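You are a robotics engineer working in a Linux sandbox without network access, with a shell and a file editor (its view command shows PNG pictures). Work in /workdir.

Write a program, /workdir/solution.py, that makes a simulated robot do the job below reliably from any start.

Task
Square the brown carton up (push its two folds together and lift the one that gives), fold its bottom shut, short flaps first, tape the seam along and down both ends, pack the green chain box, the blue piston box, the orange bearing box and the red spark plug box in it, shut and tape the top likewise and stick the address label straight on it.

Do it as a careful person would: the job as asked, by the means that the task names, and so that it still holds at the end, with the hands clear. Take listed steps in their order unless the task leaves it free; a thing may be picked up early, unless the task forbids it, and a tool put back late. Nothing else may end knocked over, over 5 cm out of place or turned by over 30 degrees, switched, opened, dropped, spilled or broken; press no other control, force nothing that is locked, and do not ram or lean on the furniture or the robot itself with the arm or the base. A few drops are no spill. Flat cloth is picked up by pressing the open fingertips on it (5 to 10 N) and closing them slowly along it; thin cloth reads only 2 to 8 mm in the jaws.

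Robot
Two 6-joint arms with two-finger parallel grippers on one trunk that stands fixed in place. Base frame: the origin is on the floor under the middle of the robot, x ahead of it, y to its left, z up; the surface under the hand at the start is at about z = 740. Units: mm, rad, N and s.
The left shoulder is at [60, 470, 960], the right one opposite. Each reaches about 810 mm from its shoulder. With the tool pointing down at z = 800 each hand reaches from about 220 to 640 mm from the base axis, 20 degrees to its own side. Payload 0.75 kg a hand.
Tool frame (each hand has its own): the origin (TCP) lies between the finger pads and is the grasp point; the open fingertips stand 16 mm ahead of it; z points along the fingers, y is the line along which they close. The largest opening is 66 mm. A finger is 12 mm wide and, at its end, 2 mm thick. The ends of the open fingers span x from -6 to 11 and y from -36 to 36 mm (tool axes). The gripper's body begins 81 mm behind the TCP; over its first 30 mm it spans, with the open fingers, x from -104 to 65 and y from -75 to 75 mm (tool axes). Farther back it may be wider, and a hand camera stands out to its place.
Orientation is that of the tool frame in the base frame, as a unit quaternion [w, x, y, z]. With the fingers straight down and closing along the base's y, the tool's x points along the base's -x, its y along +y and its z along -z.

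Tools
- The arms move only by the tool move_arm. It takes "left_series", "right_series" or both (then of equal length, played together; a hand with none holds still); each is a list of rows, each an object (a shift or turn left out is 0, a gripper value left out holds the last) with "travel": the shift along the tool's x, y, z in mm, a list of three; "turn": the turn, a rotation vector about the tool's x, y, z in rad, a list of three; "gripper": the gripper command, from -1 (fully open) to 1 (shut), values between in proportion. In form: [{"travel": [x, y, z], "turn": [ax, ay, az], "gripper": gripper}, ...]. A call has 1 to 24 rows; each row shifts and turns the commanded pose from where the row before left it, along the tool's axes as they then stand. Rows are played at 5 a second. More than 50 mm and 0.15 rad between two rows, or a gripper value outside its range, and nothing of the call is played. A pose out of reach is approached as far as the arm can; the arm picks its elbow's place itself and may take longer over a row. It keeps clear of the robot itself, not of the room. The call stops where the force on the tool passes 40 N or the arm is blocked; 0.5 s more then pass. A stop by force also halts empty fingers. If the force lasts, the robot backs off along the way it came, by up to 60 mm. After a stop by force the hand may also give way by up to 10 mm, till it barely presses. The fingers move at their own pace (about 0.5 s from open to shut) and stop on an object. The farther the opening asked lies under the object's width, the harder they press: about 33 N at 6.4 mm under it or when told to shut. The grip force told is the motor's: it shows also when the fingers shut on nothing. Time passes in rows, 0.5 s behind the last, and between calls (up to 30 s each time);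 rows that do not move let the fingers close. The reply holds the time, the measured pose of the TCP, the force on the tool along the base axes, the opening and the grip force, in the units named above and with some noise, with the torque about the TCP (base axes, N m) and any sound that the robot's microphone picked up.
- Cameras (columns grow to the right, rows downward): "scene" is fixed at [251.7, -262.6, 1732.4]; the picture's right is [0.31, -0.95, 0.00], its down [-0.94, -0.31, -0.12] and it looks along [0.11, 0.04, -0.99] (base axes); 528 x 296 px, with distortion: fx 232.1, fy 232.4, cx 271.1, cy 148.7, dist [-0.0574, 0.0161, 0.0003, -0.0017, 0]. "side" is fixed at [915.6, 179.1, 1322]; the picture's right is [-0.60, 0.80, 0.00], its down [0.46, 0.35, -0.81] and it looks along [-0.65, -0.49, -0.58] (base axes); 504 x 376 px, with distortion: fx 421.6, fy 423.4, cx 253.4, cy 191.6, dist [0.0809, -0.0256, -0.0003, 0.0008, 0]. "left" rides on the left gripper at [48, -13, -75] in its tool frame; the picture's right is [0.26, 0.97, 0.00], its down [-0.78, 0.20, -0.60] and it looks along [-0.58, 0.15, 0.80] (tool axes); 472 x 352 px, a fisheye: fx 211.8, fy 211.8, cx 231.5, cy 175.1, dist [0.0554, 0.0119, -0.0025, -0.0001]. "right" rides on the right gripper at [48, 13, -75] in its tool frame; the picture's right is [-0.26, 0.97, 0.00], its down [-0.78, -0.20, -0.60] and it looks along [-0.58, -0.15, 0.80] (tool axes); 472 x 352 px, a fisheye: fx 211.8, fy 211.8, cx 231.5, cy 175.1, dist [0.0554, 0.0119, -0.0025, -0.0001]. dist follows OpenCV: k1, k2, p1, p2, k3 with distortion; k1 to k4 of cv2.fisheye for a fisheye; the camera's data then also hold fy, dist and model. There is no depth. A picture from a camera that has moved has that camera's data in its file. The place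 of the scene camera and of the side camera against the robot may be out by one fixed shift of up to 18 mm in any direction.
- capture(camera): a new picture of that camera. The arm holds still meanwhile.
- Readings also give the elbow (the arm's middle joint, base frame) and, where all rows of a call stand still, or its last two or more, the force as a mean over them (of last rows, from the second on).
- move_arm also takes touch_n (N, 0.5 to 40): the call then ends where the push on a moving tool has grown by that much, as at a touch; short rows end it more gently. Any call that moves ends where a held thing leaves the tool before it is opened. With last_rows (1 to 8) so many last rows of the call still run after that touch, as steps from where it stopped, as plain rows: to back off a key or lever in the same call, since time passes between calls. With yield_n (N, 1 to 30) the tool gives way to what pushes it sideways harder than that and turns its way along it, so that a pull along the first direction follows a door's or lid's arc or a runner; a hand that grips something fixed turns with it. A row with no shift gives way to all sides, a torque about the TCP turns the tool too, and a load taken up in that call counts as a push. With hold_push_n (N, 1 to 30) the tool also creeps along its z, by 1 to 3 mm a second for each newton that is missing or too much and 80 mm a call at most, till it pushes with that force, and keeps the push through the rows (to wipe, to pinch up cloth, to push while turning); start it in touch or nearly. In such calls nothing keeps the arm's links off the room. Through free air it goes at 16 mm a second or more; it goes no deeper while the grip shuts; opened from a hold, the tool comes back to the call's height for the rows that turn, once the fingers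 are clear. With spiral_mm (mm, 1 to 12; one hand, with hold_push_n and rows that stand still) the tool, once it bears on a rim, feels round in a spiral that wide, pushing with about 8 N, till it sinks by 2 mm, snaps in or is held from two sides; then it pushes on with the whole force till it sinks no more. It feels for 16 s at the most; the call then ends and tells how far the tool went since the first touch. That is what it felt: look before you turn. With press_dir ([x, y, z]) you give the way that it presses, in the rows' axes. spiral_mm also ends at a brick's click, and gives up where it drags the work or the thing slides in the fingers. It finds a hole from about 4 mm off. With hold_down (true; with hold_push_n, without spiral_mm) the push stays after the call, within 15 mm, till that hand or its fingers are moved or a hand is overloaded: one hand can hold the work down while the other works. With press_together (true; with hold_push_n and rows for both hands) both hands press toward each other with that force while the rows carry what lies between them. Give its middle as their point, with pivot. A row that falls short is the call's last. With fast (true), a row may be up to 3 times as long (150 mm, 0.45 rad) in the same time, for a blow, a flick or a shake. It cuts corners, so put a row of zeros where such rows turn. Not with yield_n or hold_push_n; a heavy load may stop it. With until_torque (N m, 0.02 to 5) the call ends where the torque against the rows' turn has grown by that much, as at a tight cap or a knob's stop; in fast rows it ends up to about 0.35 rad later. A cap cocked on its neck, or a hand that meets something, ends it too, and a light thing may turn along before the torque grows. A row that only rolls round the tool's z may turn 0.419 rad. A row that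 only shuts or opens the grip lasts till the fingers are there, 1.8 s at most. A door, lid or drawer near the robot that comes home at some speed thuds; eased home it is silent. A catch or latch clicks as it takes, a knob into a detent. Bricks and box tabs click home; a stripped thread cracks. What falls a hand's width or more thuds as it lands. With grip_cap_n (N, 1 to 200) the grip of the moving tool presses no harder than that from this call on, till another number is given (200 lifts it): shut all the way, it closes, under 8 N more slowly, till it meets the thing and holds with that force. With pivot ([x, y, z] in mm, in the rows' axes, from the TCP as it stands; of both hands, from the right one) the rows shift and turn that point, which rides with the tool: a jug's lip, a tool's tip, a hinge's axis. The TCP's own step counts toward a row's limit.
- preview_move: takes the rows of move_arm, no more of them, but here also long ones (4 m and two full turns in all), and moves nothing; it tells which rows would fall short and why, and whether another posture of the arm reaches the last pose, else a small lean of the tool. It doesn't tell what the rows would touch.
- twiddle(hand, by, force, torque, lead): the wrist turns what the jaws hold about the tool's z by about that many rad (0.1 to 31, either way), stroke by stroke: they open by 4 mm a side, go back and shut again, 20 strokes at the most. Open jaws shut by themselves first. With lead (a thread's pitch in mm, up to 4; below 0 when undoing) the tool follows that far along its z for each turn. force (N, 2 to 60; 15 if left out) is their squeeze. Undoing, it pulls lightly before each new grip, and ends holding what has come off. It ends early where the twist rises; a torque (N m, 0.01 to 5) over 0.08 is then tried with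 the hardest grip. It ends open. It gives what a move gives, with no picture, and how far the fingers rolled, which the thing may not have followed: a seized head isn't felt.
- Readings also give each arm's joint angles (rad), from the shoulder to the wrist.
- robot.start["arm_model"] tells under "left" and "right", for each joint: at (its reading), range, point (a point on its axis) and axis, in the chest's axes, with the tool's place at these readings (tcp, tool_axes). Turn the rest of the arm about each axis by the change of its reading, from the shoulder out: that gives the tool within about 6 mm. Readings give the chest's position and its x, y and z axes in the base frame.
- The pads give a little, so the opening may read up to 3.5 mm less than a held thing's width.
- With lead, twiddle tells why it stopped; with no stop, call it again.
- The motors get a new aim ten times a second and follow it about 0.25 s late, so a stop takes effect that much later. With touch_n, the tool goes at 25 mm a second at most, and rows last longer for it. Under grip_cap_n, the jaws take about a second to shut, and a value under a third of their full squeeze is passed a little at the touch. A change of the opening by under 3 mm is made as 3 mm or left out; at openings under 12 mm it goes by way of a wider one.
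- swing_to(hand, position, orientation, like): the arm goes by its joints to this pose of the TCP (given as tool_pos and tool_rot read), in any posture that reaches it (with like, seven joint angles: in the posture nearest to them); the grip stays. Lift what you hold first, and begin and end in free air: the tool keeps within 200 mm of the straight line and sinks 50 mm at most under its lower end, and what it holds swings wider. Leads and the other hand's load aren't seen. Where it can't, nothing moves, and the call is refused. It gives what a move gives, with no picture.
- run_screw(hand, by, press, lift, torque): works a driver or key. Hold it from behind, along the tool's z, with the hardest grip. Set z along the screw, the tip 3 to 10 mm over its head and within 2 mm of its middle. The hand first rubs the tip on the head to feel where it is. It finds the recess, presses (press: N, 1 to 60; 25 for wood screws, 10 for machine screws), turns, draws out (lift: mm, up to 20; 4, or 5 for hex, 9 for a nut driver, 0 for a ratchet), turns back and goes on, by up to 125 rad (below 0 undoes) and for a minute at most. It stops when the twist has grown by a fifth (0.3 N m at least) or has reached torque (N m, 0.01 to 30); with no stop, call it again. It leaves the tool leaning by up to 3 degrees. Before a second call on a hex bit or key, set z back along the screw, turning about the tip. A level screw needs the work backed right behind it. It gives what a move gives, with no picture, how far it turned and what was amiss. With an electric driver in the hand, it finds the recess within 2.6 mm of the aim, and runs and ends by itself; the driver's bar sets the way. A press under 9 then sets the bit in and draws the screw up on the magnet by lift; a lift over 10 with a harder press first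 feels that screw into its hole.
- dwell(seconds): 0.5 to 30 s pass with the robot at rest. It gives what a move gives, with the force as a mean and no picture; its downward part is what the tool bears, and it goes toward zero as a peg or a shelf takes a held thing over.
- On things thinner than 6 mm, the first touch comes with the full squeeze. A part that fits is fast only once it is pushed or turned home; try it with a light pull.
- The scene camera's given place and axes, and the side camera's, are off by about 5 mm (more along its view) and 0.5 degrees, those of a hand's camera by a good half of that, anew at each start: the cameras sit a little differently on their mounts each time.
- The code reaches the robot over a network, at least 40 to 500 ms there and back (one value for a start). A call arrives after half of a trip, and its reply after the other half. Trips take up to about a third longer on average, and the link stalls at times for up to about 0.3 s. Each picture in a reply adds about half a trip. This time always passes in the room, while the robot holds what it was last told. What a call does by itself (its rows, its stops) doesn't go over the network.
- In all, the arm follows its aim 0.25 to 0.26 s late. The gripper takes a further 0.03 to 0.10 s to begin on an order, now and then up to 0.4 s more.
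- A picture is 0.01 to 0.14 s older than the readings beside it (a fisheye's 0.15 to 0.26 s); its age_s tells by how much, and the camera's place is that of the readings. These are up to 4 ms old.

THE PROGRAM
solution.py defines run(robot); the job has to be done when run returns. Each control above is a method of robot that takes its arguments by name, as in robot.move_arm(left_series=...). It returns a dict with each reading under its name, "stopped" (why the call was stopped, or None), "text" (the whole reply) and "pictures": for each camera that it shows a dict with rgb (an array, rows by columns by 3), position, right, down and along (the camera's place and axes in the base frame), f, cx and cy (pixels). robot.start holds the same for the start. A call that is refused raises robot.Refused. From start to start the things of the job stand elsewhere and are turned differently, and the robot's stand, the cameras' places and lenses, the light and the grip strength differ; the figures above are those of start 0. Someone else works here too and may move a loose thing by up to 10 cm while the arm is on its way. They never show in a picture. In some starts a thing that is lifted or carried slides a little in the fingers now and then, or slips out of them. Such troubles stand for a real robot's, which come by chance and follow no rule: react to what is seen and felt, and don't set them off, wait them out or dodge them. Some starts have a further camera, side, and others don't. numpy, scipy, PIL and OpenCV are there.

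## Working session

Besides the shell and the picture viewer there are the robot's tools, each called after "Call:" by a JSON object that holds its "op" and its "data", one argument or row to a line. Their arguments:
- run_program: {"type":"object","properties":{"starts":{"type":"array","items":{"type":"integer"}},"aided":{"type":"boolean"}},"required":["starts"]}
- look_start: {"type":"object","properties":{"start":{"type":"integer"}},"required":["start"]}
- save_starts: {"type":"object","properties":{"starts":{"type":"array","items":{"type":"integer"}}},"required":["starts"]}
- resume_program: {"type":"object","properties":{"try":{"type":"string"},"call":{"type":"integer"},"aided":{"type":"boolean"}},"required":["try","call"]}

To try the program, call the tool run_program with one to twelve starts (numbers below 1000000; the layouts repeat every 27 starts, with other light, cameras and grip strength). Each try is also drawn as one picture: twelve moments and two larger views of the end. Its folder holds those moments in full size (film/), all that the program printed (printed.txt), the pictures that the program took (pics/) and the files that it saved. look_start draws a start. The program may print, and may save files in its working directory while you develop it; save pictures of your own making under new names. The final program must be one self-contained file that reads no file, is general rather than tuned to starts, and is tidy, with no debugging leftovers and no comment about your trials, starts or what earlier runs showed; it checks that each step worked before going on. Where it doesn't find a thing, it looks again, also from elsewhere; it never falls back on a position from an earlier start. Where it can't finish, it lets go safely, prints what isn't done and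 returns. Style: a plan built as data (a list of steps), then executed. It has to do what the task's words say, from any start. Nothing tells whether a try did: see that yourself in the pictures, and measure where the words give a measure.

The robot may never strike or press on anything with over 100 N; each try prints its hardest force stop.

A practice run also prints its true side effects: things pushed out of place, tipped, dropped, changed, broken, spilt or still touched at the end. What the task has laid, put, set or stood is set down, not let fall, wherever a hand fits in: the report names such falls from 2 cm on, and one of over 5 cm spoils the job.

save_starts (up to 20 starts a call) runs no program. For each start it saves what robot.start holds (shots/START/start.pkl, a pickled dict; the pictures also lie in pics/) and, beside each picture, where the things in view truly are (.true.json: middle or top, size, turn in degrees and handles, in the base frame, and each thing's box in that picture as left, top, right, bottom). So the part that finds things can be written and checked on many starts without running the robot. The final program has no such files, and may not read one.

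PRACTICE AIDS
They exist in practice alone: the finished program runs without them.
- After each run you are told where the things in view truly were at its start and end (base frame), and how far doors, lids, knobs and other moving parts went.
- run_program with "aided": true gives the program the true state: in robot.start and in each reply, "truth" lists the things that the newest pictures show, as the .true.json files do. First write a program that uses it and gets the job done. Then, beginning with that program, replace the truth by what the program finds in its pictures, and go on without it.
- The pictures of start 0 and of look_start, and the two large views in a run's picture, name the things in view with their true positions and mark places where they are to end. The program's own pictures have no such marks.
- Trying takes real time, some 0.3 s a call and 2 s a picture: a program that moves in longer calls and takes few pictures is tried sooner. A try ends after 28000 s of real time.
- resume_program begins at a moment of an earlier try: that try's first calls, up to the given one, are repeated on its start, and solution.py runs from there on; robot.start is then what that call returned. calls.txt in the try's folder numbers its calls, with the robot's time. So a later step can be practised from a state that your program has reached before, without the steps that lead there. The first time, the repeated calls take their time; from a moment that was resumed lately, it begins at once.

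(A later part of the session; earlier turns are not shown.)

View /workdir/runs/096_start214/film.png

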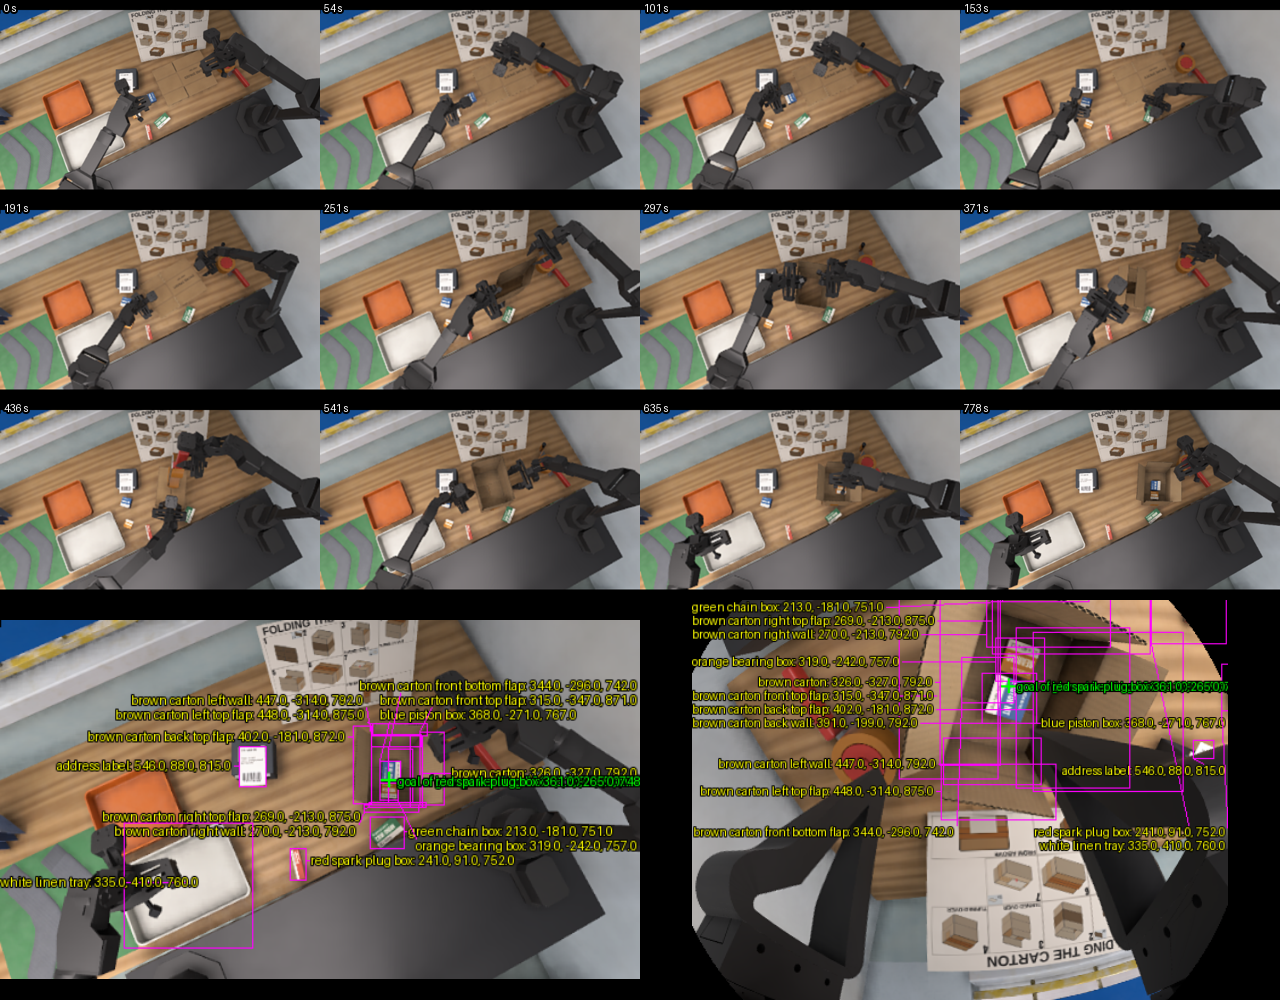

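```bash
cd /workdir; ls dev dev/src; wc -l dev/src/*; cat dev/src/7_steps*.py
```

```text
dev:
__pycache__
bot.py
build
c48.pkl
cal.pkl
cal.py
dry.py
dry2.py
ed.py
exp_flip.py
give.py
harness.py
ident.py
ident2.py
l
lay.pkl
lay.py
lib.py
loc.py
map.py
mklay.py
mkloc.py
off.py
py
ref.pkl
ref.py
s
src
sum
survey_test.py
t
t1.py
t2.py
t3.py
t4.py
t5.py
t6.py
t7.py
t8.py
tapes
tloc.py
truecam.pkl
truecam.py
util.py
vis.py

dev/src:
1_geometry.py
2_arm.py
3_view.py
4_things.py
5_carton.py
6_room.py
7_steps.py
8_plan.py
   168 dev/src/1_geometry.py
   256 dev/src/2_arm.py
   320 dev/src/3_view.py
   145 dev/src/4_things.py
   138 dev/src/5_carton.py
   267 dev/src/6_room.py
   963 dev/src/7_steps.py
    84 dev/src/8_plan.py
  2341 total
# ---------------------------------------------------------------- steps: finding things and handling boxes

def level(T):
    """The pose on the table that lies under this one."""
    return on_table(*T[:2, 3], bearing(T[:3, 0]))


def station_at(edge):
    """Where the carton is to stand so that both arms reach it, if the table's front edge lies so far off."""
    beyond = max(0, edge - 292)
    return on_table(385 + beyond, -110 + 0.35 * beyond, 150 - 0.14 * beyond)


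def survey(bench):
    """Calibrates both arms on pictures of the table, and finds everything on it."""
    views = bench.sweep()
    for arm in bench.arms:
        learn_camera(arm, views)
    calibration = Calibration(bench.arms, views)
    calibration.refine((12, 6, 3, 1.5))
    for thing in bench.loose:
        thing.find(views, taken=bench.taken(thing))
    calibration.refine((3, 2, 1.5, 1), [thing.solids()[0] for thing in bench.loose[1:] if thing.pose is not None])
    for arm in bench.arms:
        arm.aim = arm.reading + arm.zero
    bench.edge = table_edge(views)
    bench.spots = table_spots(views, bench.edge)
    if not bench.leaflet.find(views):
        bench.leaflet.pose = on_table(bench.edge + 390, -140, 0)
    lost = [t for t in bench.loose if t.pose is None or not t.find(views, 15, bench.taken(t))]
    if lost:
        views = bench.sweep(50)
        for thing in lost:
            require(thing.find(views, taken=bench.taken(thing)), "the %s is not to be seen" % thing.name)
    bench.station = station_at(bench.edge)


def approach(bench, arm, thing, hold, distance):
    """Brings the open hand before a thing and makes sure of its place. hold() is the tool's pose in its frame."""
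    for _ in range(4):
        grasp = hold()
        bench.travel({arm: back(thing.pose @ grasp, distance)}, OPEN)
        if bench.confirm(thing, [bench.rig.look(arm)]):
            return grasp
    raise Trouble("the %s does not stay in its place" % thing.name)


def holds(box, tilt, offset=0):
    """The ways to take a box from above, in its frame; its middle lies by the offset along the tool's x."""
    height = box.parts[0][1][2]
    for turn, sense in product(range(0, 360, box.period), (1, -1) if tilt else (1,)):
        toward = heading(turn)
        yield tip((max(5, height - 26) + tilt / 10) * Z - offset * toward, leaning(toward, tilt), x=sense * toward)


def width_of(box):
    return 2 * box.parts[0][1][1]


def jaws_for(box):
    return min(OPEN, width_of(box) + 22)


def room_to_take(bench, arm, box, T):
    """How much room an arm has to take a box, or to leave it, with its tool at T."""
    way = [back(T, distance) for distance in (105, 0, 35, 70)] + [shift(T, 45 * Z)]
    room = ease(arm, way, bench.solids(box), jaws_for(box), Load())
    if room < 0:
        return room
    fingers = gaps(arm.balls(arm.solve(T), jaws_for(box))[:TIPS], bench.solids(box)[1:]).min()
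    return min(room, 3 * fingers + 6)


def room_above(box, T, solids):
    """How much room a box has at T, and on its way up from there."""
    return gaps(np.vstack([filling(box.solids(shift(T, rise * Z)), 14) for rise in (0, 45, 90, 130)]), solids).min()


def pick(bench, arm, box, hold):
    """Takes a box off the table."""
    grasp = approach(bench, arm, box, hold, 105)
    T = box.pose @ grasp
    bench.move({arm: back(T, 45)}, {arm: jaws_for(box)}, step=20, settle=0)
    bench.move({arm: T}, step=9)
    bench.grip({arm: 0})
    if not any(abs(arm.width - size) < 5 for size in BOXES[box.name] if size > width_of(box) - 20):
        bench.fallen = box
        raise Trouble("the hand did not get the %s by its sides" % box.name)
    bench.held[arm], arm.load = box, Load(filling(box.solids(inverse(grasp)), 14))
    box.grasp = shift(grasp, np.clip(arm.miss[2], -3, 6) * Z)
    exits = [shift(back(T, 15), 45 * Z + 20 * aside) for aside in (NONE, X, Y, -X, -Y)]
    exits = [T for T in exits if arm.solve(T) is not None] or [T]
    bench.move({arm: max(exits, key=lambda T: min(gaps(arm.balls(arm.solve(T)), bench.solids()[1:]).min(), 14))})
    require(arm.width > 14, "the %s slipped out of the hand" % box.name)


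def release(bench, arm, opening):
    if arm.miss[2] > 14:
        bench.slide({arm: (arm.miss[2] - 4) * Z})
    bench.grip({arm: opening})
    arm.load = Load()
    bench.held.pop(arm, None)


def retreat(bench, arm, offsets):
    """Shifts a tool by the first of these offsets that the arm can follow, if there is one."""
    for offset in offsets:
        if ease(arm, [shift(arm.goal, k * offset) for k in (0.1, 0.4, 0.7, 1)], FIXTURES[1:]) > 2:
            return bench.slide({arm: offset}, step=17, settle=0)


def relay(bench, box, near, suits):
    """Moves a box, with whichever hand can, to the spot nearest to a point where it suits."""
    def placing(takes):
        solids = bench.solids(box)[1:]
        spots = bench.spots[gaps(np.pad(bench.spots + 15 * Z, ((0, 0), (0, 1))), solids) > width_of(box) / 2 + 14]
        for spot in spots[np.argsort(norm(spots - near))]:
            for (arm, hold), swing in product(takes, (0, -30, 30, -70, 70)):
                lean = bearing(-hold[:3, 2] if hold[2, 2] > -0.99 else hold[:3, 0])
                place = on_table(*spot[:2], bearing(arm.shoulder - spot) + swing - lean)
                if (room_above(box, place, solids) > 16
                        and room_to_take(bench, arm, box, place @ hold) > 12 and suits(place)):
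                    return arm, hold, place

    def plan(takes):
        rooms = [99 if box in bench.held.values() else room_to_take(bench, arm, box, box.pose @ hold)
                 for arm, hold in takes]
        for low, high in ((14, 999), (7, 14), (0, 7)):
            fitting = [take for take, room in zip(takes, rooms) if low < room <= high]
            found = fitting and placing(fitting)
            if found:
                return found
        raise Trouble("there is no place for the " + box.name)

    if box not in bench.held.values():
        options = [(arm, hold) for tilt in (0, 20, 32, 42, 52) for arm in bench.arms for hold in holds(box, tilt)]
        taker = plan(options)[0]
        pick(bench, taker, box, lambda: plan([option for option in options if option[0] is taker])[1])
    arm, hold, place = plan([(arm, box.grasp) for arm in bench.held])
    bench.travel({arm: shift(place @ hold, 45 * Z)})
    bench.move({arm: place @ hold}, step=9)
    require(arm.width > 14, "the %s slipped out of the hand" % box.name)
    box.pose = level(arm.at @ inverse(hold))
    release(bench, arm, jaws_for(box))
    bench.move({arm: back(arm.goal, 70)}, step=18, settle=0)


def first_stand(bench):
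    """Where the carton is stood up: the frame at the left end of its front wall."""
    return on_table(bench.station[0, 3] - 60, bench.station[1, 3] + 65, -90)


def clear_station(bench):
    """Moves boxes aside that lie where the carton is to be squared up or to stand."""
    zones = [solid(bench.station, (-LONG / 2, -SHORT / 2, -50), (LONG / 2, SHORT / 2, 99)),
             solid(first_stand(bench), (0, 0, -50), (310, SHORT, 99))]

    def room(box, T):
        return gaps(filling(box.solids(T), 8), zones).min()
    boxes = list(bench.boxes.values())
    in_way = [box for box in boxes if room(box, box.pose) < 12]
    others = [box for box in boxes if box not in in_way]
    course = drag_course(bench, in_way, others)
    in_way += [box for box in others if obstructs(bench, course[-1], box)]
    zones += [bench.flat.solids(T)[0] for T in course]
    for box in sorted(in_way, key=lambda box: -box.place[1]):
        relay(bench, box, box.place + 60 * Y - 30 * X,
              lambda T: room(box, T) > 20 and not obstructs(bench, course[-1], box, T))


# ---------------------------------------------------------------- steps: squaring the carton up

def at_fold(flat, side, x, z, tilt, force=0, down=0):
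    """Open fingertips against a fold of the flat carton; side is 1 for the fold that gives and -1 for the other."""
    outward = side * flat[:3, 0]
    T = tip(apply(flat, (x, 0, z)), leaning(outward, tilt), x=outward)
    return Aim(shift(T, 4 * T[:3, 0]), -force * outward - down * Z)


def beside(flat, z, down=0):
    """Both hands a little way off the folds."""
    return [at_fold(flat, side, 70 + side * 182, z, 20, down=down) for side in (-1, 1)]


def squeezing(flat, sinks=(0, 0), push=19):
    """The legs of both hands' ways: to the folds, push, lift the one that gives, swing it up, and let it back."""
    def leg(z, tilt, x, height, force):
        return (at_fold(flat, -1, -100, z + sinks[0], tilt, force, force / 8),
                at_fold(flat, 1, x, height + sinks[1], 20, force))

    def arc(angle, tilt, force):
        return leg(2 + tilt / 12, tilt, 100 + 140 * cos(angle), 140 * sin(angle) - 4, force)
    return [[leg(3, 20, 240, 8, 0)], [leg(3, 20, 240, 8, push)],
            [leg(3, 20, 240, 21, push), leg(3, 20, 237, 40, push), arc(22, 20, 0.93 * push), arc(30, 20, 15),
             arc(40, 20, 12)],
            [arc(50, 32, 7), arc(60, 45, 5), arc(75, 45, 5), arc(90, 45, 5)],
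            [leg(6, 45, 150, 135, 0), leg(6, 45, 190, 135, 0)]]


def hooking(flat, shear=39, steeper=0):
    """The right hand's way under the upper bottom flap of the lying carton, and on up with it."""
    def hand(y, z, slope):
        T = pose((140 * cos(shear) + 5, y, z), axes(Y * cos(slope) - Z * sin(slope), x=X))
        return flat @ T
    top = 140 * sin(shear) + 2
    hook = [hand(-126 + 0.55 * steeper, top + z - steeper / 3, 50 + steeper) for z in (50, 13)]
    hook.append(hand(-96, top + 14, 50))
    return hook, [hand(-76, top + 42, 50), hand(-55, top + 72, 50)], [hand(-30, 262, 50), hand(-10, 272, 90)]


def workable(bench, flat, solids):
    """The least room that the hands have for squaring the carton and standing it up, if it lies so."""
    middle, near = apply(flat, (70, 0, 0))[0], apply(flat, [(-110, 0, 0), (250, 0, 0)])[:, 0].min()
    if min(middle - 60, near - 42) < bench.edge:
        return -99
    legs = sum(squeezing(flat), [beside(flat, 3)])
    rates = [lambda: ease(bench.left, [legs[i][0] for i in (0, 2, -1)], solids, OPEN, Load()),
             lambda: ease(bench.right, [legs[i][1] for i in (0, 2, 4, 11)], solids, OPEN, Load()),
             lambda: ease(bench.right, hooking(flat)[0], FIXTURES, OPEN, Load()) - 4,
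             lambda: ease(bench.right, sum(hooking(flat), []), solids, OPEN, Load()) + 4,
             lambda: gaps(filling(bench.flat.solids(flat), 20), solids[1:]).min() + 4,
             lambda: min(gaps(arm.balls(arm.solve(aim.pose), OPEN)[:TIPS], solids[1:]).min()
                         for arm, aim in zip(bench.arms, legs[0]))]
    least = 99
    for rate in rates:
        least = min(least, rate())
        if least < 0:
            break
    return least


def obstructs(bench, flat, box, T=None):
    """Whether a box would be in the way of the hands that square the carton up."""
    return workable(bench, flat, FIXTURES + box.solids(T)) < min(13, workable(bench, flat, FIXTURES))


def drag_course(bench, gone=(), movable=()):
    """The cheapest course on which to drag the flat carton to where it can be worked on. Moving a box costs, too."""
    start, outline = bench.flat.pose, filling(bench.flat.solids(pose()), 20)
    outline = outline[(np.abs(outline[:, :2] - (70, 0)) > (160, 110)).any(1)]
    middle, solids = apply(start, (70, 0, 0)), bench.solids(bench.flat, *gone)[1:]

    def askew(node):
        return max(0, abs(wrap(bench.flat.turn + 8 * node[2] + 88)) - 20)
    queue, done, fixed = [(0, (0, 0, 0), 0, [])], set(), bench.solids(bench.flat, *gone, *movable)
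    while queue and len(done) < 9000:
        cost, node, _, course = heapq.heappop(queue)
        if not node:
            return course
        if node in done:
            continue
        done.add(node)
        T = shift(about(middle, rz(8 * node[2])) @ start, (20 * node[0], 20 * node[1], 0))
        room = -99 if askew(node) else workable(bench, T, fixed)
        if room >= 4:
            extra = 120 * sum(obstructs(bench, T, box) for box in movable) + 20 * max(0, 13 - room)
            heapq.heappush(queue, (cost + extra, (), len(done), course + [T]))
        cost += 8 * max(0, 8 - gaps(moved(T, outline), solids).min()) - 2.5 * askew(node)
        for step in product((-1, 0, 1), repeat=3):
            following = tuple(np.add(node, step))
            if following not in done:
                entry = cost + 20 * norm(np.array(step)) + 2.5 * askew(following), following, len(done), course + [T]
                heapq.heappush(queue, entry)
    raise Trouble("there is no place to square the carton up")


def find_flat(bench):
    views = bench.observe(apply(bench.flat.pose, (70, 0, 0)), bench.arms[::-1], 200)
    if not bench.flat.find(views, 130):
        bench.search(bench.flat)


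def position_carton(bench):
    """Drags the flat carton under two fingertips until both hands can get at its folds."""
    arm, flat = bench.right, bench.flat
    for enough in (6, 3, 2, 1, 0):
        find_flat(bench)
        if workable(bench, flat.pose, bench.solids(flat)) > enough:
            return
        course, solids = drag_course(bench), bench.solids(flat)
        presses = [tip((100, 0, 8), leaning(toward, tilt), x=sense * toward)
                   for tilt in (0, 15, 30) for toward in (X, -Y, -X, Y) for sense in (1, -1)]
        press = best(presses, lambda P: ease(arm, [T @ P for T in course], solids, OPEN), what="drag the carton")
        bench.travel({arm: shift(course[0] @ press, 35 * Z), bench.left: bench.resting(bench.left)}, OPEN)
        bench.move({arm: [course[0] @ press, Aim(course[0] @ press, -8 * Z)]})
        press = shift(press, max(0, arm.miss[2] - 2) * Z)
        bench.move({arm: [Aim(T @ press, -8 * Z) for T in course]}, step=9, turn=0.06)
        bench.move({arm: Aim(shift(arm.goal, -arm.miss * [1, 1, 0]), -8 * Z)})
        flat.pose = level(arm.at @ inverse(press))
        bench.slide({arm: 50 * Z})
    raise Trouble("the carton did not come to lie within reach")


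def square_up(bench):
    """Pushes the two folds together and lifts the one that gives. If the carton rises unopened, it pushes anew."""
    left, right = bench.arms
    flat = bench.flat.pose

    def follow(leg, step):
        bench.move(dict(zip(bench.arms, map(list, zip(*leg)))), step=step)
< truncated lines 367-716 >
..., step=15)
    arm.load = arm.load._replace(weight=0)
    bench.move({arm: way[1:]})
    release(bench, arm, OPEN)
    gun.pose = place
    bench.slide({arm: 130 * Z}, step=22)
    bench.confirm(gun, [bench.rig.look(arm)])
    far, turn = apart(home, gun.pose)
    require(far < 32 and turn < 0.4, "the tape gun does not lie where it was")


def inspect_tape(bench):
    """Looks at the carton from both ends, and makes sure that the tape runs along the seam and down the ends."""
    carton = bench.carton
    views = [view for arm, end in ((bench.right, -1), (bench.left, 1))
             for view in bench.observe(carton.point(end * 100, 0, 0), [arm], 150, bearing(end * carton.along))]
    bench.carton = carton = likeliest(views, [carton]).carton
    parts = {"the far end": ([(-104, z) for z in range(-28, -5, 3)], views[:1]),
             "the seam": ([(x, 6) for x in range(-92, 93, 4)], views),
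             "the near end": ([(104, z) for z in range(-28, -5, 3)], views[1:])}
    tape_cover(views, carton)
    for name, (course, seeing) in parts.items():
        grid = np.array([[carton.point(x, y, z) for y in range(-16, 17, 2)] for x, z in course])
        cover = np.max([sample(view.looks("orange"), view.project(grid)).mean(1) for view in seeing], 0)
        require(np.sum(cover < 0.3) < 2, "tape is missing on " + name)


# ---------------------------------------------------------------- steps: turning over, packing and labelling

def turn_over(bench):
    """Clamps the carton between a fingertip and two, lifts it and rolls it upright about the clamp."""
    left, right = bench.arms
    if bench.carton.rim == ON_BOTTOM:
        return
    bench.locate(bench.carton)
    bench.coming = Carton(bench.station, rim=ON_BOTTOM)
    start = shift(bench.carton.pose, 106 * Z)
    high, end = shift(bench.station, 185 * Z) @ pose(R=rz(20)), shift(bench.station, 68 * Z)

    def roller(frame, roll, lead, gap=0):
        Q, slope = ry(-roll - lead), 30 * cos(roll)
        return frame @ tip((0, 74 + gap, 0), Q @ (-Y * cos(slope) - Z * sin(slope)), y=Q @ X)

    def room(lead):
        stages = [(start, 0), *[(high, roll) for roll in range(0, 181, 30)], (end, 180)]
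        return ease(right, [roller(frame, roll, lead) for frame, roll in stages], FIXTURES, 60)
    lead = best((10, 18, 26), room, what="turn the carton over")

    def hands(frame, roll, force=0, gap=0):
        across, toward = frame[:3, 1], heading(90)
        pivot = tip(apply(frame, (0, -74 - gap, 0)), leaning(toward, 55), x=toward)
        return Aim(pivot, force * across), Aim(roller(frame, roll, lead, gap), -force * across)

    def go(*stages, **manner):
        bench.move(dict(zip(bench.arms, map(list, zip(*[hands(*stage) for stage in stages])))), **manner)

    def clamped():
        span = apply(right.at, 16 * Z) - apply(left.at, 16 * Z)
        return abs(norm(span) - 148) < 14
    first = hands(shift(start, 15 * Z), 0, gap=45)
    left.opening = 0
    bench.travel({left: first[0]}, 0)
    bench.travel({right: first[1]}, 60)
    go((start, 0, 0, 20), (start, 0), (start, 0, 10), step=10, settle=2)
    go((shift(start, 60 * Z), 0, 10), (high, 0, 10), step=10)
    require(clamped(), "the hands did not get the carton between them")
    go(*[(high, roll, 10) for roll in range(15, 181, 15)], step=10)
    require(clamped(), "the carton slipped out from between the hands")
    go((shift(end, 50 * Z), 180, 10), (end, 180, 10), step=10)
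    go((end, 180, 0), (shift(end, 10 * Z), 180, 0, 40), step=12, settle=0)
    bench.locate(bench.coming)


def push_carton(bench, offset):
    """Pushes the open carton, from inside, to stand at an offset from the station."""
    arm = bench.right
    for _ in range(3):
        carton, target = bench.carton, shift(bench.station, offset)
        if norm(carton.pose[:3, 3] - target[:3, 3]) < 14 and apart(carton.pose, target)[1] < 0.12:
            return
        side = np.sign((target[:3, 3] - carton.pose[:3, 3]) @ carton.across)

        def course(sense):
            def hand(T, y, z):
                return T @ tip((0, side * y, z), leaning(-side * Y, 6), x=sense * Y)
            return [hand(carton.pose, 53, 175), hand(carton.pose, 53, 78), hand(carton.pose, 66, 78),
                    hand(target, 66, 78), hand(target, 57, 78), hand(target, 57, 175)]
        way = best([course(side), course(-side)], lambda way: ease(arm, way, bench.solids(carton), OPEN))
        bench.travel({arm: way[0]}, OPEN)
        bench.move({arm: way[1:3]}, step=14, settle=0)
        bench.move({arm: way[3:5]}, step=9)
        bench.move({arm: way[5]}, step=20, settle=0)
        bench.locate(replace(carton, pose=target))
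    raise Trouble("the carton did not go where it was pushed")


def lies_inside(carton, view, box):
    """Whether a view from above shows the box in the carton."""
    pixels, hue = view.project(apply(carton.pose, level_grid((-96, 97), (-66, 67), 60, 3))), box.name.split()[0]
    strong = sample(cv2.GaussianBlur(view.looks(hue), (0, 0), 1.5), pixels) > (0.35 if hue == "red" else 0.75)
    print('   inside %s %.0f'%(box.name,9*np.sum(strong & view.shows(pixels))))
    return 9 * np.sum(strong & view.shows(pixels)) > 0.08 * np.prod(BOXES[box.name][:2])


def pack(bench, name, turns, x, offset, floor):
    """Sets a box into the carton, its middle at x, with the tool's x axis at one of these turns."""
    arm, box = bench.right, bench.boxes[name]

    def taking(T):
        options = list(holds(box, 0, offset))
        rates = [room_to_take(bench, arm, box, T @ hold) for hold in options]
        near = [abs(wrap(bearing((T @ hold)[:3, 0]) - bearing(arm.shoulder - T[:3, 3]))) for hold in options]
        return max(zip(rates, options, near), key=lambda option: min(option[0], 12) - option[2] / 100)[:2]

    def hold():
        room, grasp = taking(box.pose)
        require(room > 0, "the %s has come to lie out of reach" % name)
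        return grasp

    def handy(T):
        return min(taking(T)[0], room_above(box, T, bench.carton.solids()) - 6)

    def setting():
        """The tool's poses over the carton, and with the box in its place."""
        carton, height = bench.carton, box.grasp[2, 3]
        options = [carton.pose @ pose((x, 0, floor + height + 3) - offset * heading(turn), axes(-Z, x=heading(turn)))
                   for turn in turns]
        options = [T for T in options if arm.solve(T) is not None]
        require(options, "the carton stands out of reach")
        T = min(options, key=lambda T: np.abs(arm.solve(T) - arm.aim).sum())
        return shift(T, (182 - floor) * Z), T
    if bench.retry:
        if lies_inside(bench.carton, bench.observe(bench.carton.point(0, 0, 0), [arm], 170)[0], box):
            bench.loose.remove(box)
            return
        bench.confirm(box, bench.look_round(box.place))
    if handy(box.pose) < 8:
        relay(bench, box, bench.station[:3, 3] + 60 * Y, lambda T: handy(T) > 14)
    pick(bench, arm, box, hold)
    bench.travel({arm: setting()[0]})
    bench.check_carton(arm)
    above, T = setting()
    bench.travel({arm: above})
    bench.move({arm: T})
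    require(arm.width > 14, "the %s slipped out of the hand" % name)
    require(arm.miss[2] < 10, "the %s did not go down into its place" % name)
    release(bench, arm, arm.width + 11)
    bench.move({arm: shift(above, -15 * Z)}, step=16, settle=0)
    require(lies_inside(bench.carton, bench.rig.look(arm), box), "the %s is not to be seen in the carton" % name)
    bench.loose.remove(box)


def laying(carton, grasp, x, z):
    """The left tool's pose with the label lying along the carton's top, its held end at x and raised by z."""
    return pose(carton.point(x, 0, z), carton.pose[:3, :3] @ rz(180) @ ry(-10) @ grasp[:3, :3])


def on_feeder(view, label):
    """Whether a view shows the label still lying on its feeder."""
    pixels = view.project(apply(label.pose, level_grid((-25, 55), (-30, 31), label.height, 4)))
    print('   feeder %.2f'%sample(view.looks("white"), pixels).mean())
    return sample(view.looks("white"), pixels).mean() > 0.35


def find_label(bench):
    """The label as it now lies. After a mishap it may have shifted on its feeder, and is looked for by itself."""
    def look():
        return bench.observe(apply(bench.label.pose, (-20, 0, 75)), [bench.left], 130)
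    shifted = bare_label(bench.label.pose, bench.label.height)
    if bench.retry and shifted.find(look(), 60):
        return shifted
    require(any(bench.confirm(bench.label, look()) for _ in range(4)), "the label does not stay in its place")
    return bench.label


def take_label(bench):
    """Pinches the label's overhanging end with the left hand, and draws it off its feeder."""
    arm = bench.left
    if arm in bench.held:
        return
    bench.locate(bench.carton)
    label = find_label(bench)

    def room(grasp):
        T = label.pose @ grasp
        return min(ease(arm, [back(T, 90), T], bench.solids(bench.label), 24),
                   ease(arm, [laying(bench.carton, grasp, 54, z) for z in (80, 12)], bench.solids(bench.carton), 0))
    grasps = [pose((-57, 0, 77), rz(swing) @ axes(X * cos(30) - Z * sin(30), y=sense * Z))
              for swing in (0, -15, 15, -30) for sense in (1, -1)]
    bench.label.grasp = best(grasps, room, what="take the label")
    T, inward = label.pose @ bench.label.grasp, label.pose[:3, 0]
    bench.travel({arm: back(T, 90)}, OPEN)
    require(replace(label).find([bench.rig.look(arm)], 25), "the label is no longer where it was")
    bench.move({arm: shift(T, 3 * Z - 50 * inward)}, {arm: 24}, step=15)
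    bench.move({arm: T}, step=10)
    bench.grip({arm: 0})
    bench.held[arm] = bench.label
    bench.move({arm: [shift(T, rise * Z - out * inward) for rise, out in ((15, 30), (75, 90), (150, 90))]}, step=8)
    if on_feeder(bench.rig.look(arm), label):
        release(bench, arm, OPEN)
        raise Trouble("the hand did not get the label")


def dab(carton, x, z, force=0):
    """The right hand's fingertips over the label."""
    return Aim(tip(carton.point(x, 0, z), leaning(-carton.along, 15), x=carton.along), -force * Z)


def lay_label(bench):
    """Lays the label on the carton with the left hand, and lets go once the right one holds it down."""
    left, right = bench.arms
    grasp = bench.label.grasp
    bench.travel({left: laying(bench.carton, grasp, 54, 86)})
    bench.check_carton(left)
    carton = bench.carton
    bench.travel({left: laying(carton, grasp, 54, 86)})
    bench.move({left: laying(carton, grasp, 54, 12)}, step=8)
    bench.travel({right: dab(carton, -35, 56)}, 45)
    bench.move({right: [dab(carton, -35, 6), dab(carton, -35, 6, 8)]}, step=10, settle=3)
    release(bench, left, 12)


def press_label(bench):
    """Draws the left hand off the label's end, and presses the label on all along."""
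    (left, right), carton = bench.arms, bench.carton
    if bench.retry:
        bench.travel({right: dab(carton, -35, 56)}, 45)
    else:
        bench.move({left: laying(carton, bench.label.grasp, 94, 18)}, step=6, settle=0)
        retreat(bench, left, [out * carton.along + rise * Z for out, rise in ((40, 80), (0, 80), (0, 40))])
        bench.rest(left)
    for x in (-50, -15, 10, 30, 48):
        bench.move({right: [shift(right.goal, 14 * Z), dab(carton, x, 20), dab(carton, x, 6, 8)]}, step=10, settle=2)
    bench.slide({right: 60 * Z}, step=20, settle=0)


def inspect_label(bench):
    views = bench.locate(bench.carton)
    label = bare_label(bench.carton.pose, ON_BOTTOM + 6)
    require(label.find(views, 50), "the label is not to be seen on the carton")
    x, y, _ = apply(inverse(bench.carton.pose), label.place)
    turn = wrap(label.turn - bearing(bench.carton.along), 180)
    print("The label lies %.0f mm along and %.0f mm across from the middle, turned by %.0f degrees." % (x, y, turn))
    require(abs(x) < 44 and abs(y) < 34 and abs(turn) < 8, "the label does not lie straight on the top")


def clear_hands(bench):
    bench.rest(*bench.arms)


# ---------------------------------------------------------------- steps: recovering

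def withdraw(bench):
    """After a mishap: notes what has left the hands, lets go of card and backs off."""
    for arm, thing in list(bench.held.items()):
        if thing is bench.label:
            if arm.emptied:
                release(bench, arm, 30)
        elif arm.emptied or arm.width < 10:
            thing.pose = on_table(*apply(arm.at, arm.load.balls[:, :3].mean(0))[:2], thing.turn)
            bench.fallen = thing if thing.name in BOXES else None
            release(bench, arm, 30)
    free = [arm for arm in bench.arms if arm not in bench.held]
    bench.rig.play({arm: [(arm.reading + arm.zero, NONE)] for arm in bench.arms}, settle=0)
    bench.grip({arm: min(OPEN, arm.width + 20) for arm in free}, grip_cap_n=200)
    for arm in bench.arms:
        home = unit((arm.shoulder - arm.goal[:3, 3]) * [1, 1, 0])
        if arm.goal[2, 3] < TABLE + 300 + 150 * (arm in bench.held):
            retreat(bench, arm, [rise * Z + out * home for rise, out in ((90, 0), (90, 30), (60, 40), (30, 50))])
    bench.rest(*free)


def empty_hands(bench):
    """Puts down the gun or a box. The label stays in the hand, as it would stick."""
    for thing in list(bench.held.values()):
        if thing is bench.gun:
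            return_gun(bench)
        elif thing is not bench.label:
            relay(bench, thing, thing.place, lambda T: True)


def lay_flat(bench):
    """Brushes over a thin box that has fallen, so that it tips onto its face if it has landed on its edge."""
    box, bench.fallen = bench.fallen, None
    if box is None or BOXES[box.name][2] > width_of(box) / 2:
        return
    length, width, height = BOXES[box.name]
    edgewise = replace(small_box(box.name, length, height, width), pose=box.pose, doubt=(18, 88))
    solids = bench.solids(box)
    if not edgewise.find(bench.look_round(box.place), 170, bench.taken(box)):
        return

    def brushing(hold, toward):
        return [shift(edgewise.pose @ hold, far * toward + rise * Z)
                for far, rise in ((-32, 70), (-32, 17), (22, 17), (22, 70))]

    def room(arm, hold, toward):
        landing = filling(box.solids(shift(edgewise.pose, 34 * toward)), 14)
        return min(ease(arm, brushing(hold, toward), solids, 0), gaps(landing, solids[1:]).min() + 8)
    options = [(arm, hold, sense * edgewise.pose[:3, 1]) for tilt in (0, 20, 32, 42) for arm in bench.arms
               for hold in holds(edgewise, tilt) for sense in (1, -1)]
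    arm, hold, toward = best(options, lambda option: room(*option), what="tip the %s over" % box.name)
    bench.travel({arm: brushing(hold, toward)[0]}, 0)
    bench.move({arm: brushing(hold, toward)[1:]}, step=14, settle=0)
    bench.search(box)


def refind_carton(bench):
    carton = bench.carton
    if carton:
        sprung = [carton.folded(long=48)] if min(carton.long) > 80 else []
        bench.locate(carton, *sprung, *filter(None, [bench.coming]))
```

```bash
cd /workdir; cat dev/src/8_plan*.py; cat dev/ed.py; cat dev/build; cat dev/off.py
```

```text
# ---------------------------------------------------------------- the plan

# After a mishap in a step, the work is taken up again so many steps back. If a step fails for good, the work
# ends there, unless the later steps can do without it.
Step = namedtuple("Step", "what action arguments back vital", defaults=[(), 0, True])
TRIES = 4
ASIDE = (-25, -150, 0)


def closing(side):
    return [Step("set the carton at the work place to shut its " + side, carry_to_station),
            Step("spread the %s long flaps" % side, spread_long_flaps, back=1),
            Step("fold the %s short flaps" % side, fold_short_flaps, back=2),
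            Step("fold the %s long flaps" % side, fold_long_flaps),
            Step("have the carton in place to tape its " + side, carry_to_station),
            Step("take the tape gun for the " + side, take_gun),
            Step("tape the %s seam" % side, tape_seam, back=2),
            Step("put the tape gun back after the " + side, return_gun, vital=False),
            Step("inspect the %s tape" % side, inspect_tape, back=4, vital=False)]


PLAN = [Step("find the things", survey),
        Step("clear a place to work", clear_station),
        Step("bring the flat carton within reach", position_carton, back=1),
        Step("square the carton up", square_up, back=1),
        Step("stand it on its top flaps", stand_up),
        Step("bend it past square", overfold_walls),
        *closing("bottom"),
        Step("turn the carton upright", turn_over),
        Step("set the upright carton at the work place", carry_to_station),
        Step("spread the long flaps for packing", spread_long_flaps, back=1),
        Step("push the carton aside", push_carton, [ASIDE]),
        Step("pack the orange bearing box", pack, ["orange bearing box", [0], 46, 16, 8]),
        Step("pack the blue piston box", pack, ["blue piston box", [180], -17, -3, 8]),
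        Step("pack the green chain box", pack, ["green chain box", [90, 270], -4, 0, 50]),
        Step("pack the red spark plug box", pack, ["red spark plug box", [90, 270], -3, 0, 72]),
        Step("push the carton back", push_carton, [(0, 0, 0)], vital=False),
        *closing("top"),
        Step("take the address label", take_label),
        Step("lay the address label on", lay_label, back=1),
        Step("press the address label on", press_label, vital=False),
        Step("inspect the address label", inspect_label, vital=False),
        Step("take the hands clear", clear_hands)]

RECOVERY = [Step("back off", withdraw),
            Step("put down what the hands hold", empty_hands),
            Step("find the carton again", refind_carton),
            Step("lay a fallen box flat", lay_flat)]


def attempt(bench, step):
    """Carries a step out, and tells whether it worked."""
    try:
        step.action(bench, *step.arguments)
    except (Trouble, bench.rig.robot.Refused) as trouble:
        print("Could not %s: %s." % (step.what, trouble))
        return False
    return True


def execute(bench, plan):
    """Works through the plan, and returns the steps that are left undone."""
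    number, failures, skipped = 0, Counter(), []
    while number < len(plan):
        step, bench.retry, bench.coming = plan[number], failures[number], None
        if attempt(bench, step):
            number += 1
            continue
        failures[number] += 1
        recovered = any(all(attempt(bench, remedy) for remedy in RECOVERY) for _ in range(TRIES))
        if recovered and failures[number] < TRIES:
            number = max(0, number - step.back)
        elif step.vital or bench.held:
            attempt(bench, plan[-1])
            break
        else:
            skipped.append(step)
            number += 1
    return skipped + plan[number:]


def run(robot):
    undone = [step.what for step in execute(Bench(robot), PLAN)]
    print("Not done: %s." % "; ".join(undone) if undone else "The carton is packed and labelled.")
class F:
    def __init__(s,n):
        import glob; s.p=glob.glob('/workdir/dev/src/%s*'%n)[0] if isinstance(n,int) else n; s.s=open(s.p).read()
    def rep(s,a,b,all=False):
        assert a in s.s,a
        s.s=s.s.replace(a,b) if all else s.s.replace(a,b,1); open(s.p,'w').write(s.s)
    def cut(s,a,b,new):
        i=s.s.index(a); j=s.s.index(b,i) if b else len(s.s); s.s=s.s[:i]+new+s.s[j:]; open(s.p,'w').write(s.s)
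#!/bin/bash
# build [dev settings...] ; "build final" leaves the harness out
cd /workdir
if [ "$1" == final ]; then cat dev/src/*.py | grep -v -E "self.score=|tape_cover|print\('  " > solution.py
else cat dev/src/*.py dev/harness.py > solution.py; for a in "$@"; do echo "$a" >> solution.py; done; [ -f dev/patch.py ] && cat dev/patch.py >> solution.py; fi
python -m pyflakes solution.py 2>/dev/null | head; python -c "import ast;ast.parse(open('/workdir/solution.py').read())"; wc -l solution.py
"""offline helpers: rebuild views from a dump"""
import glob,sys,time,util
exec(''.join(open(f).read() for f in sorted(glob.glob('/workdir/dev/src/*.py'))))
np.set_printoptions(suppress=True,precision=1,linewidth=200)
def replay(run,sel=None):
    d=util.dump(run); A={h:Arm(h,d['start']) for h in ('left','right')}; V=[]; tr=util.truth(int(run.split('start')[1])%27)
    for p in d['pics']:
        if p['cam'] in A and (sel is None or len(V)<sel):
            tr.update(p['truth'])
            for h in A: A[h].reading=p['q'][h]
            V.append(View(p['pic'],A[p['cam']],A['left' if p['cam']=='right' else 'right']))
            V[-1].rgb=p['pic']['rgb']
    return list(A.values()),V,tr
def composite(V,z,step=1.5,x=(150,850),y=(-700,450)):
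    g=level_grid(x,y,z,step); S=0;W=1e-6
    for v in V:
        px=v.project(g); w=v.shows(px)*(300/norm(g-v.pose[:3,3]))**6; S=S+sample(v.rgb.astype(np.float32),px)*w[...,None]; W=W+w
    return (S/W[...,None]).astype(np.uint8)[::-1,::-1].copy()
import re
def bench_of(run,step=None):
    """Bench as it was at the end (or after a step) of a run, and its views"""
    import pickle
    H=open('/workdir/dev/harness.py').read(); exec(H[H.index('def _enc'):H.index('def key_of')],globals())
    run=run if run.startswith('/') else '/workdir/runs/'+run
    d=util.dump(run)
    class R: start=d['start']; Refused=Exception
    b=Bench(R); st=d['state']
    if step: st=[s for s in pickle.load(open(run+'/snaps.pkl','rb'))['snaps'] if step in s['done']][0]['state']
    restore(b,st); b.d=d
    def view(n):
        p=[p for p in d['pics'] if p['n']==n][0]; keep=[(a.reading,a.opening) for a in b.arms]
        for a in b.arms: a.reading=p['q'][a.name]; a.opening=p['w'][a.name]
        a=getattr(b,p['cam']); v=View(p['pic'],a,b.rig.other(a)); v.rgb=p['pic']['rgb']; v.truth=p['truth']
        for a,k in zip(b.arms,keep): a.reading,a.opening=k
        return v
    b.view=view
    return b
def draw(v,solids,col=(0,255,0),img=None,lines=None):
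    img=v.rgb.copy() if img is None else img
    P=(lines or edges(solids,4))[0]; P=P[~hidden(P,v.eye,solids)]
    for x,y in v.project(P):
        if 0<=x<img.shape[1] and 0<=y<img.shape[0]: img[int(y+.5)%img.shape[0],int(x+.5)%img.shape[1]]=col
    return img
```

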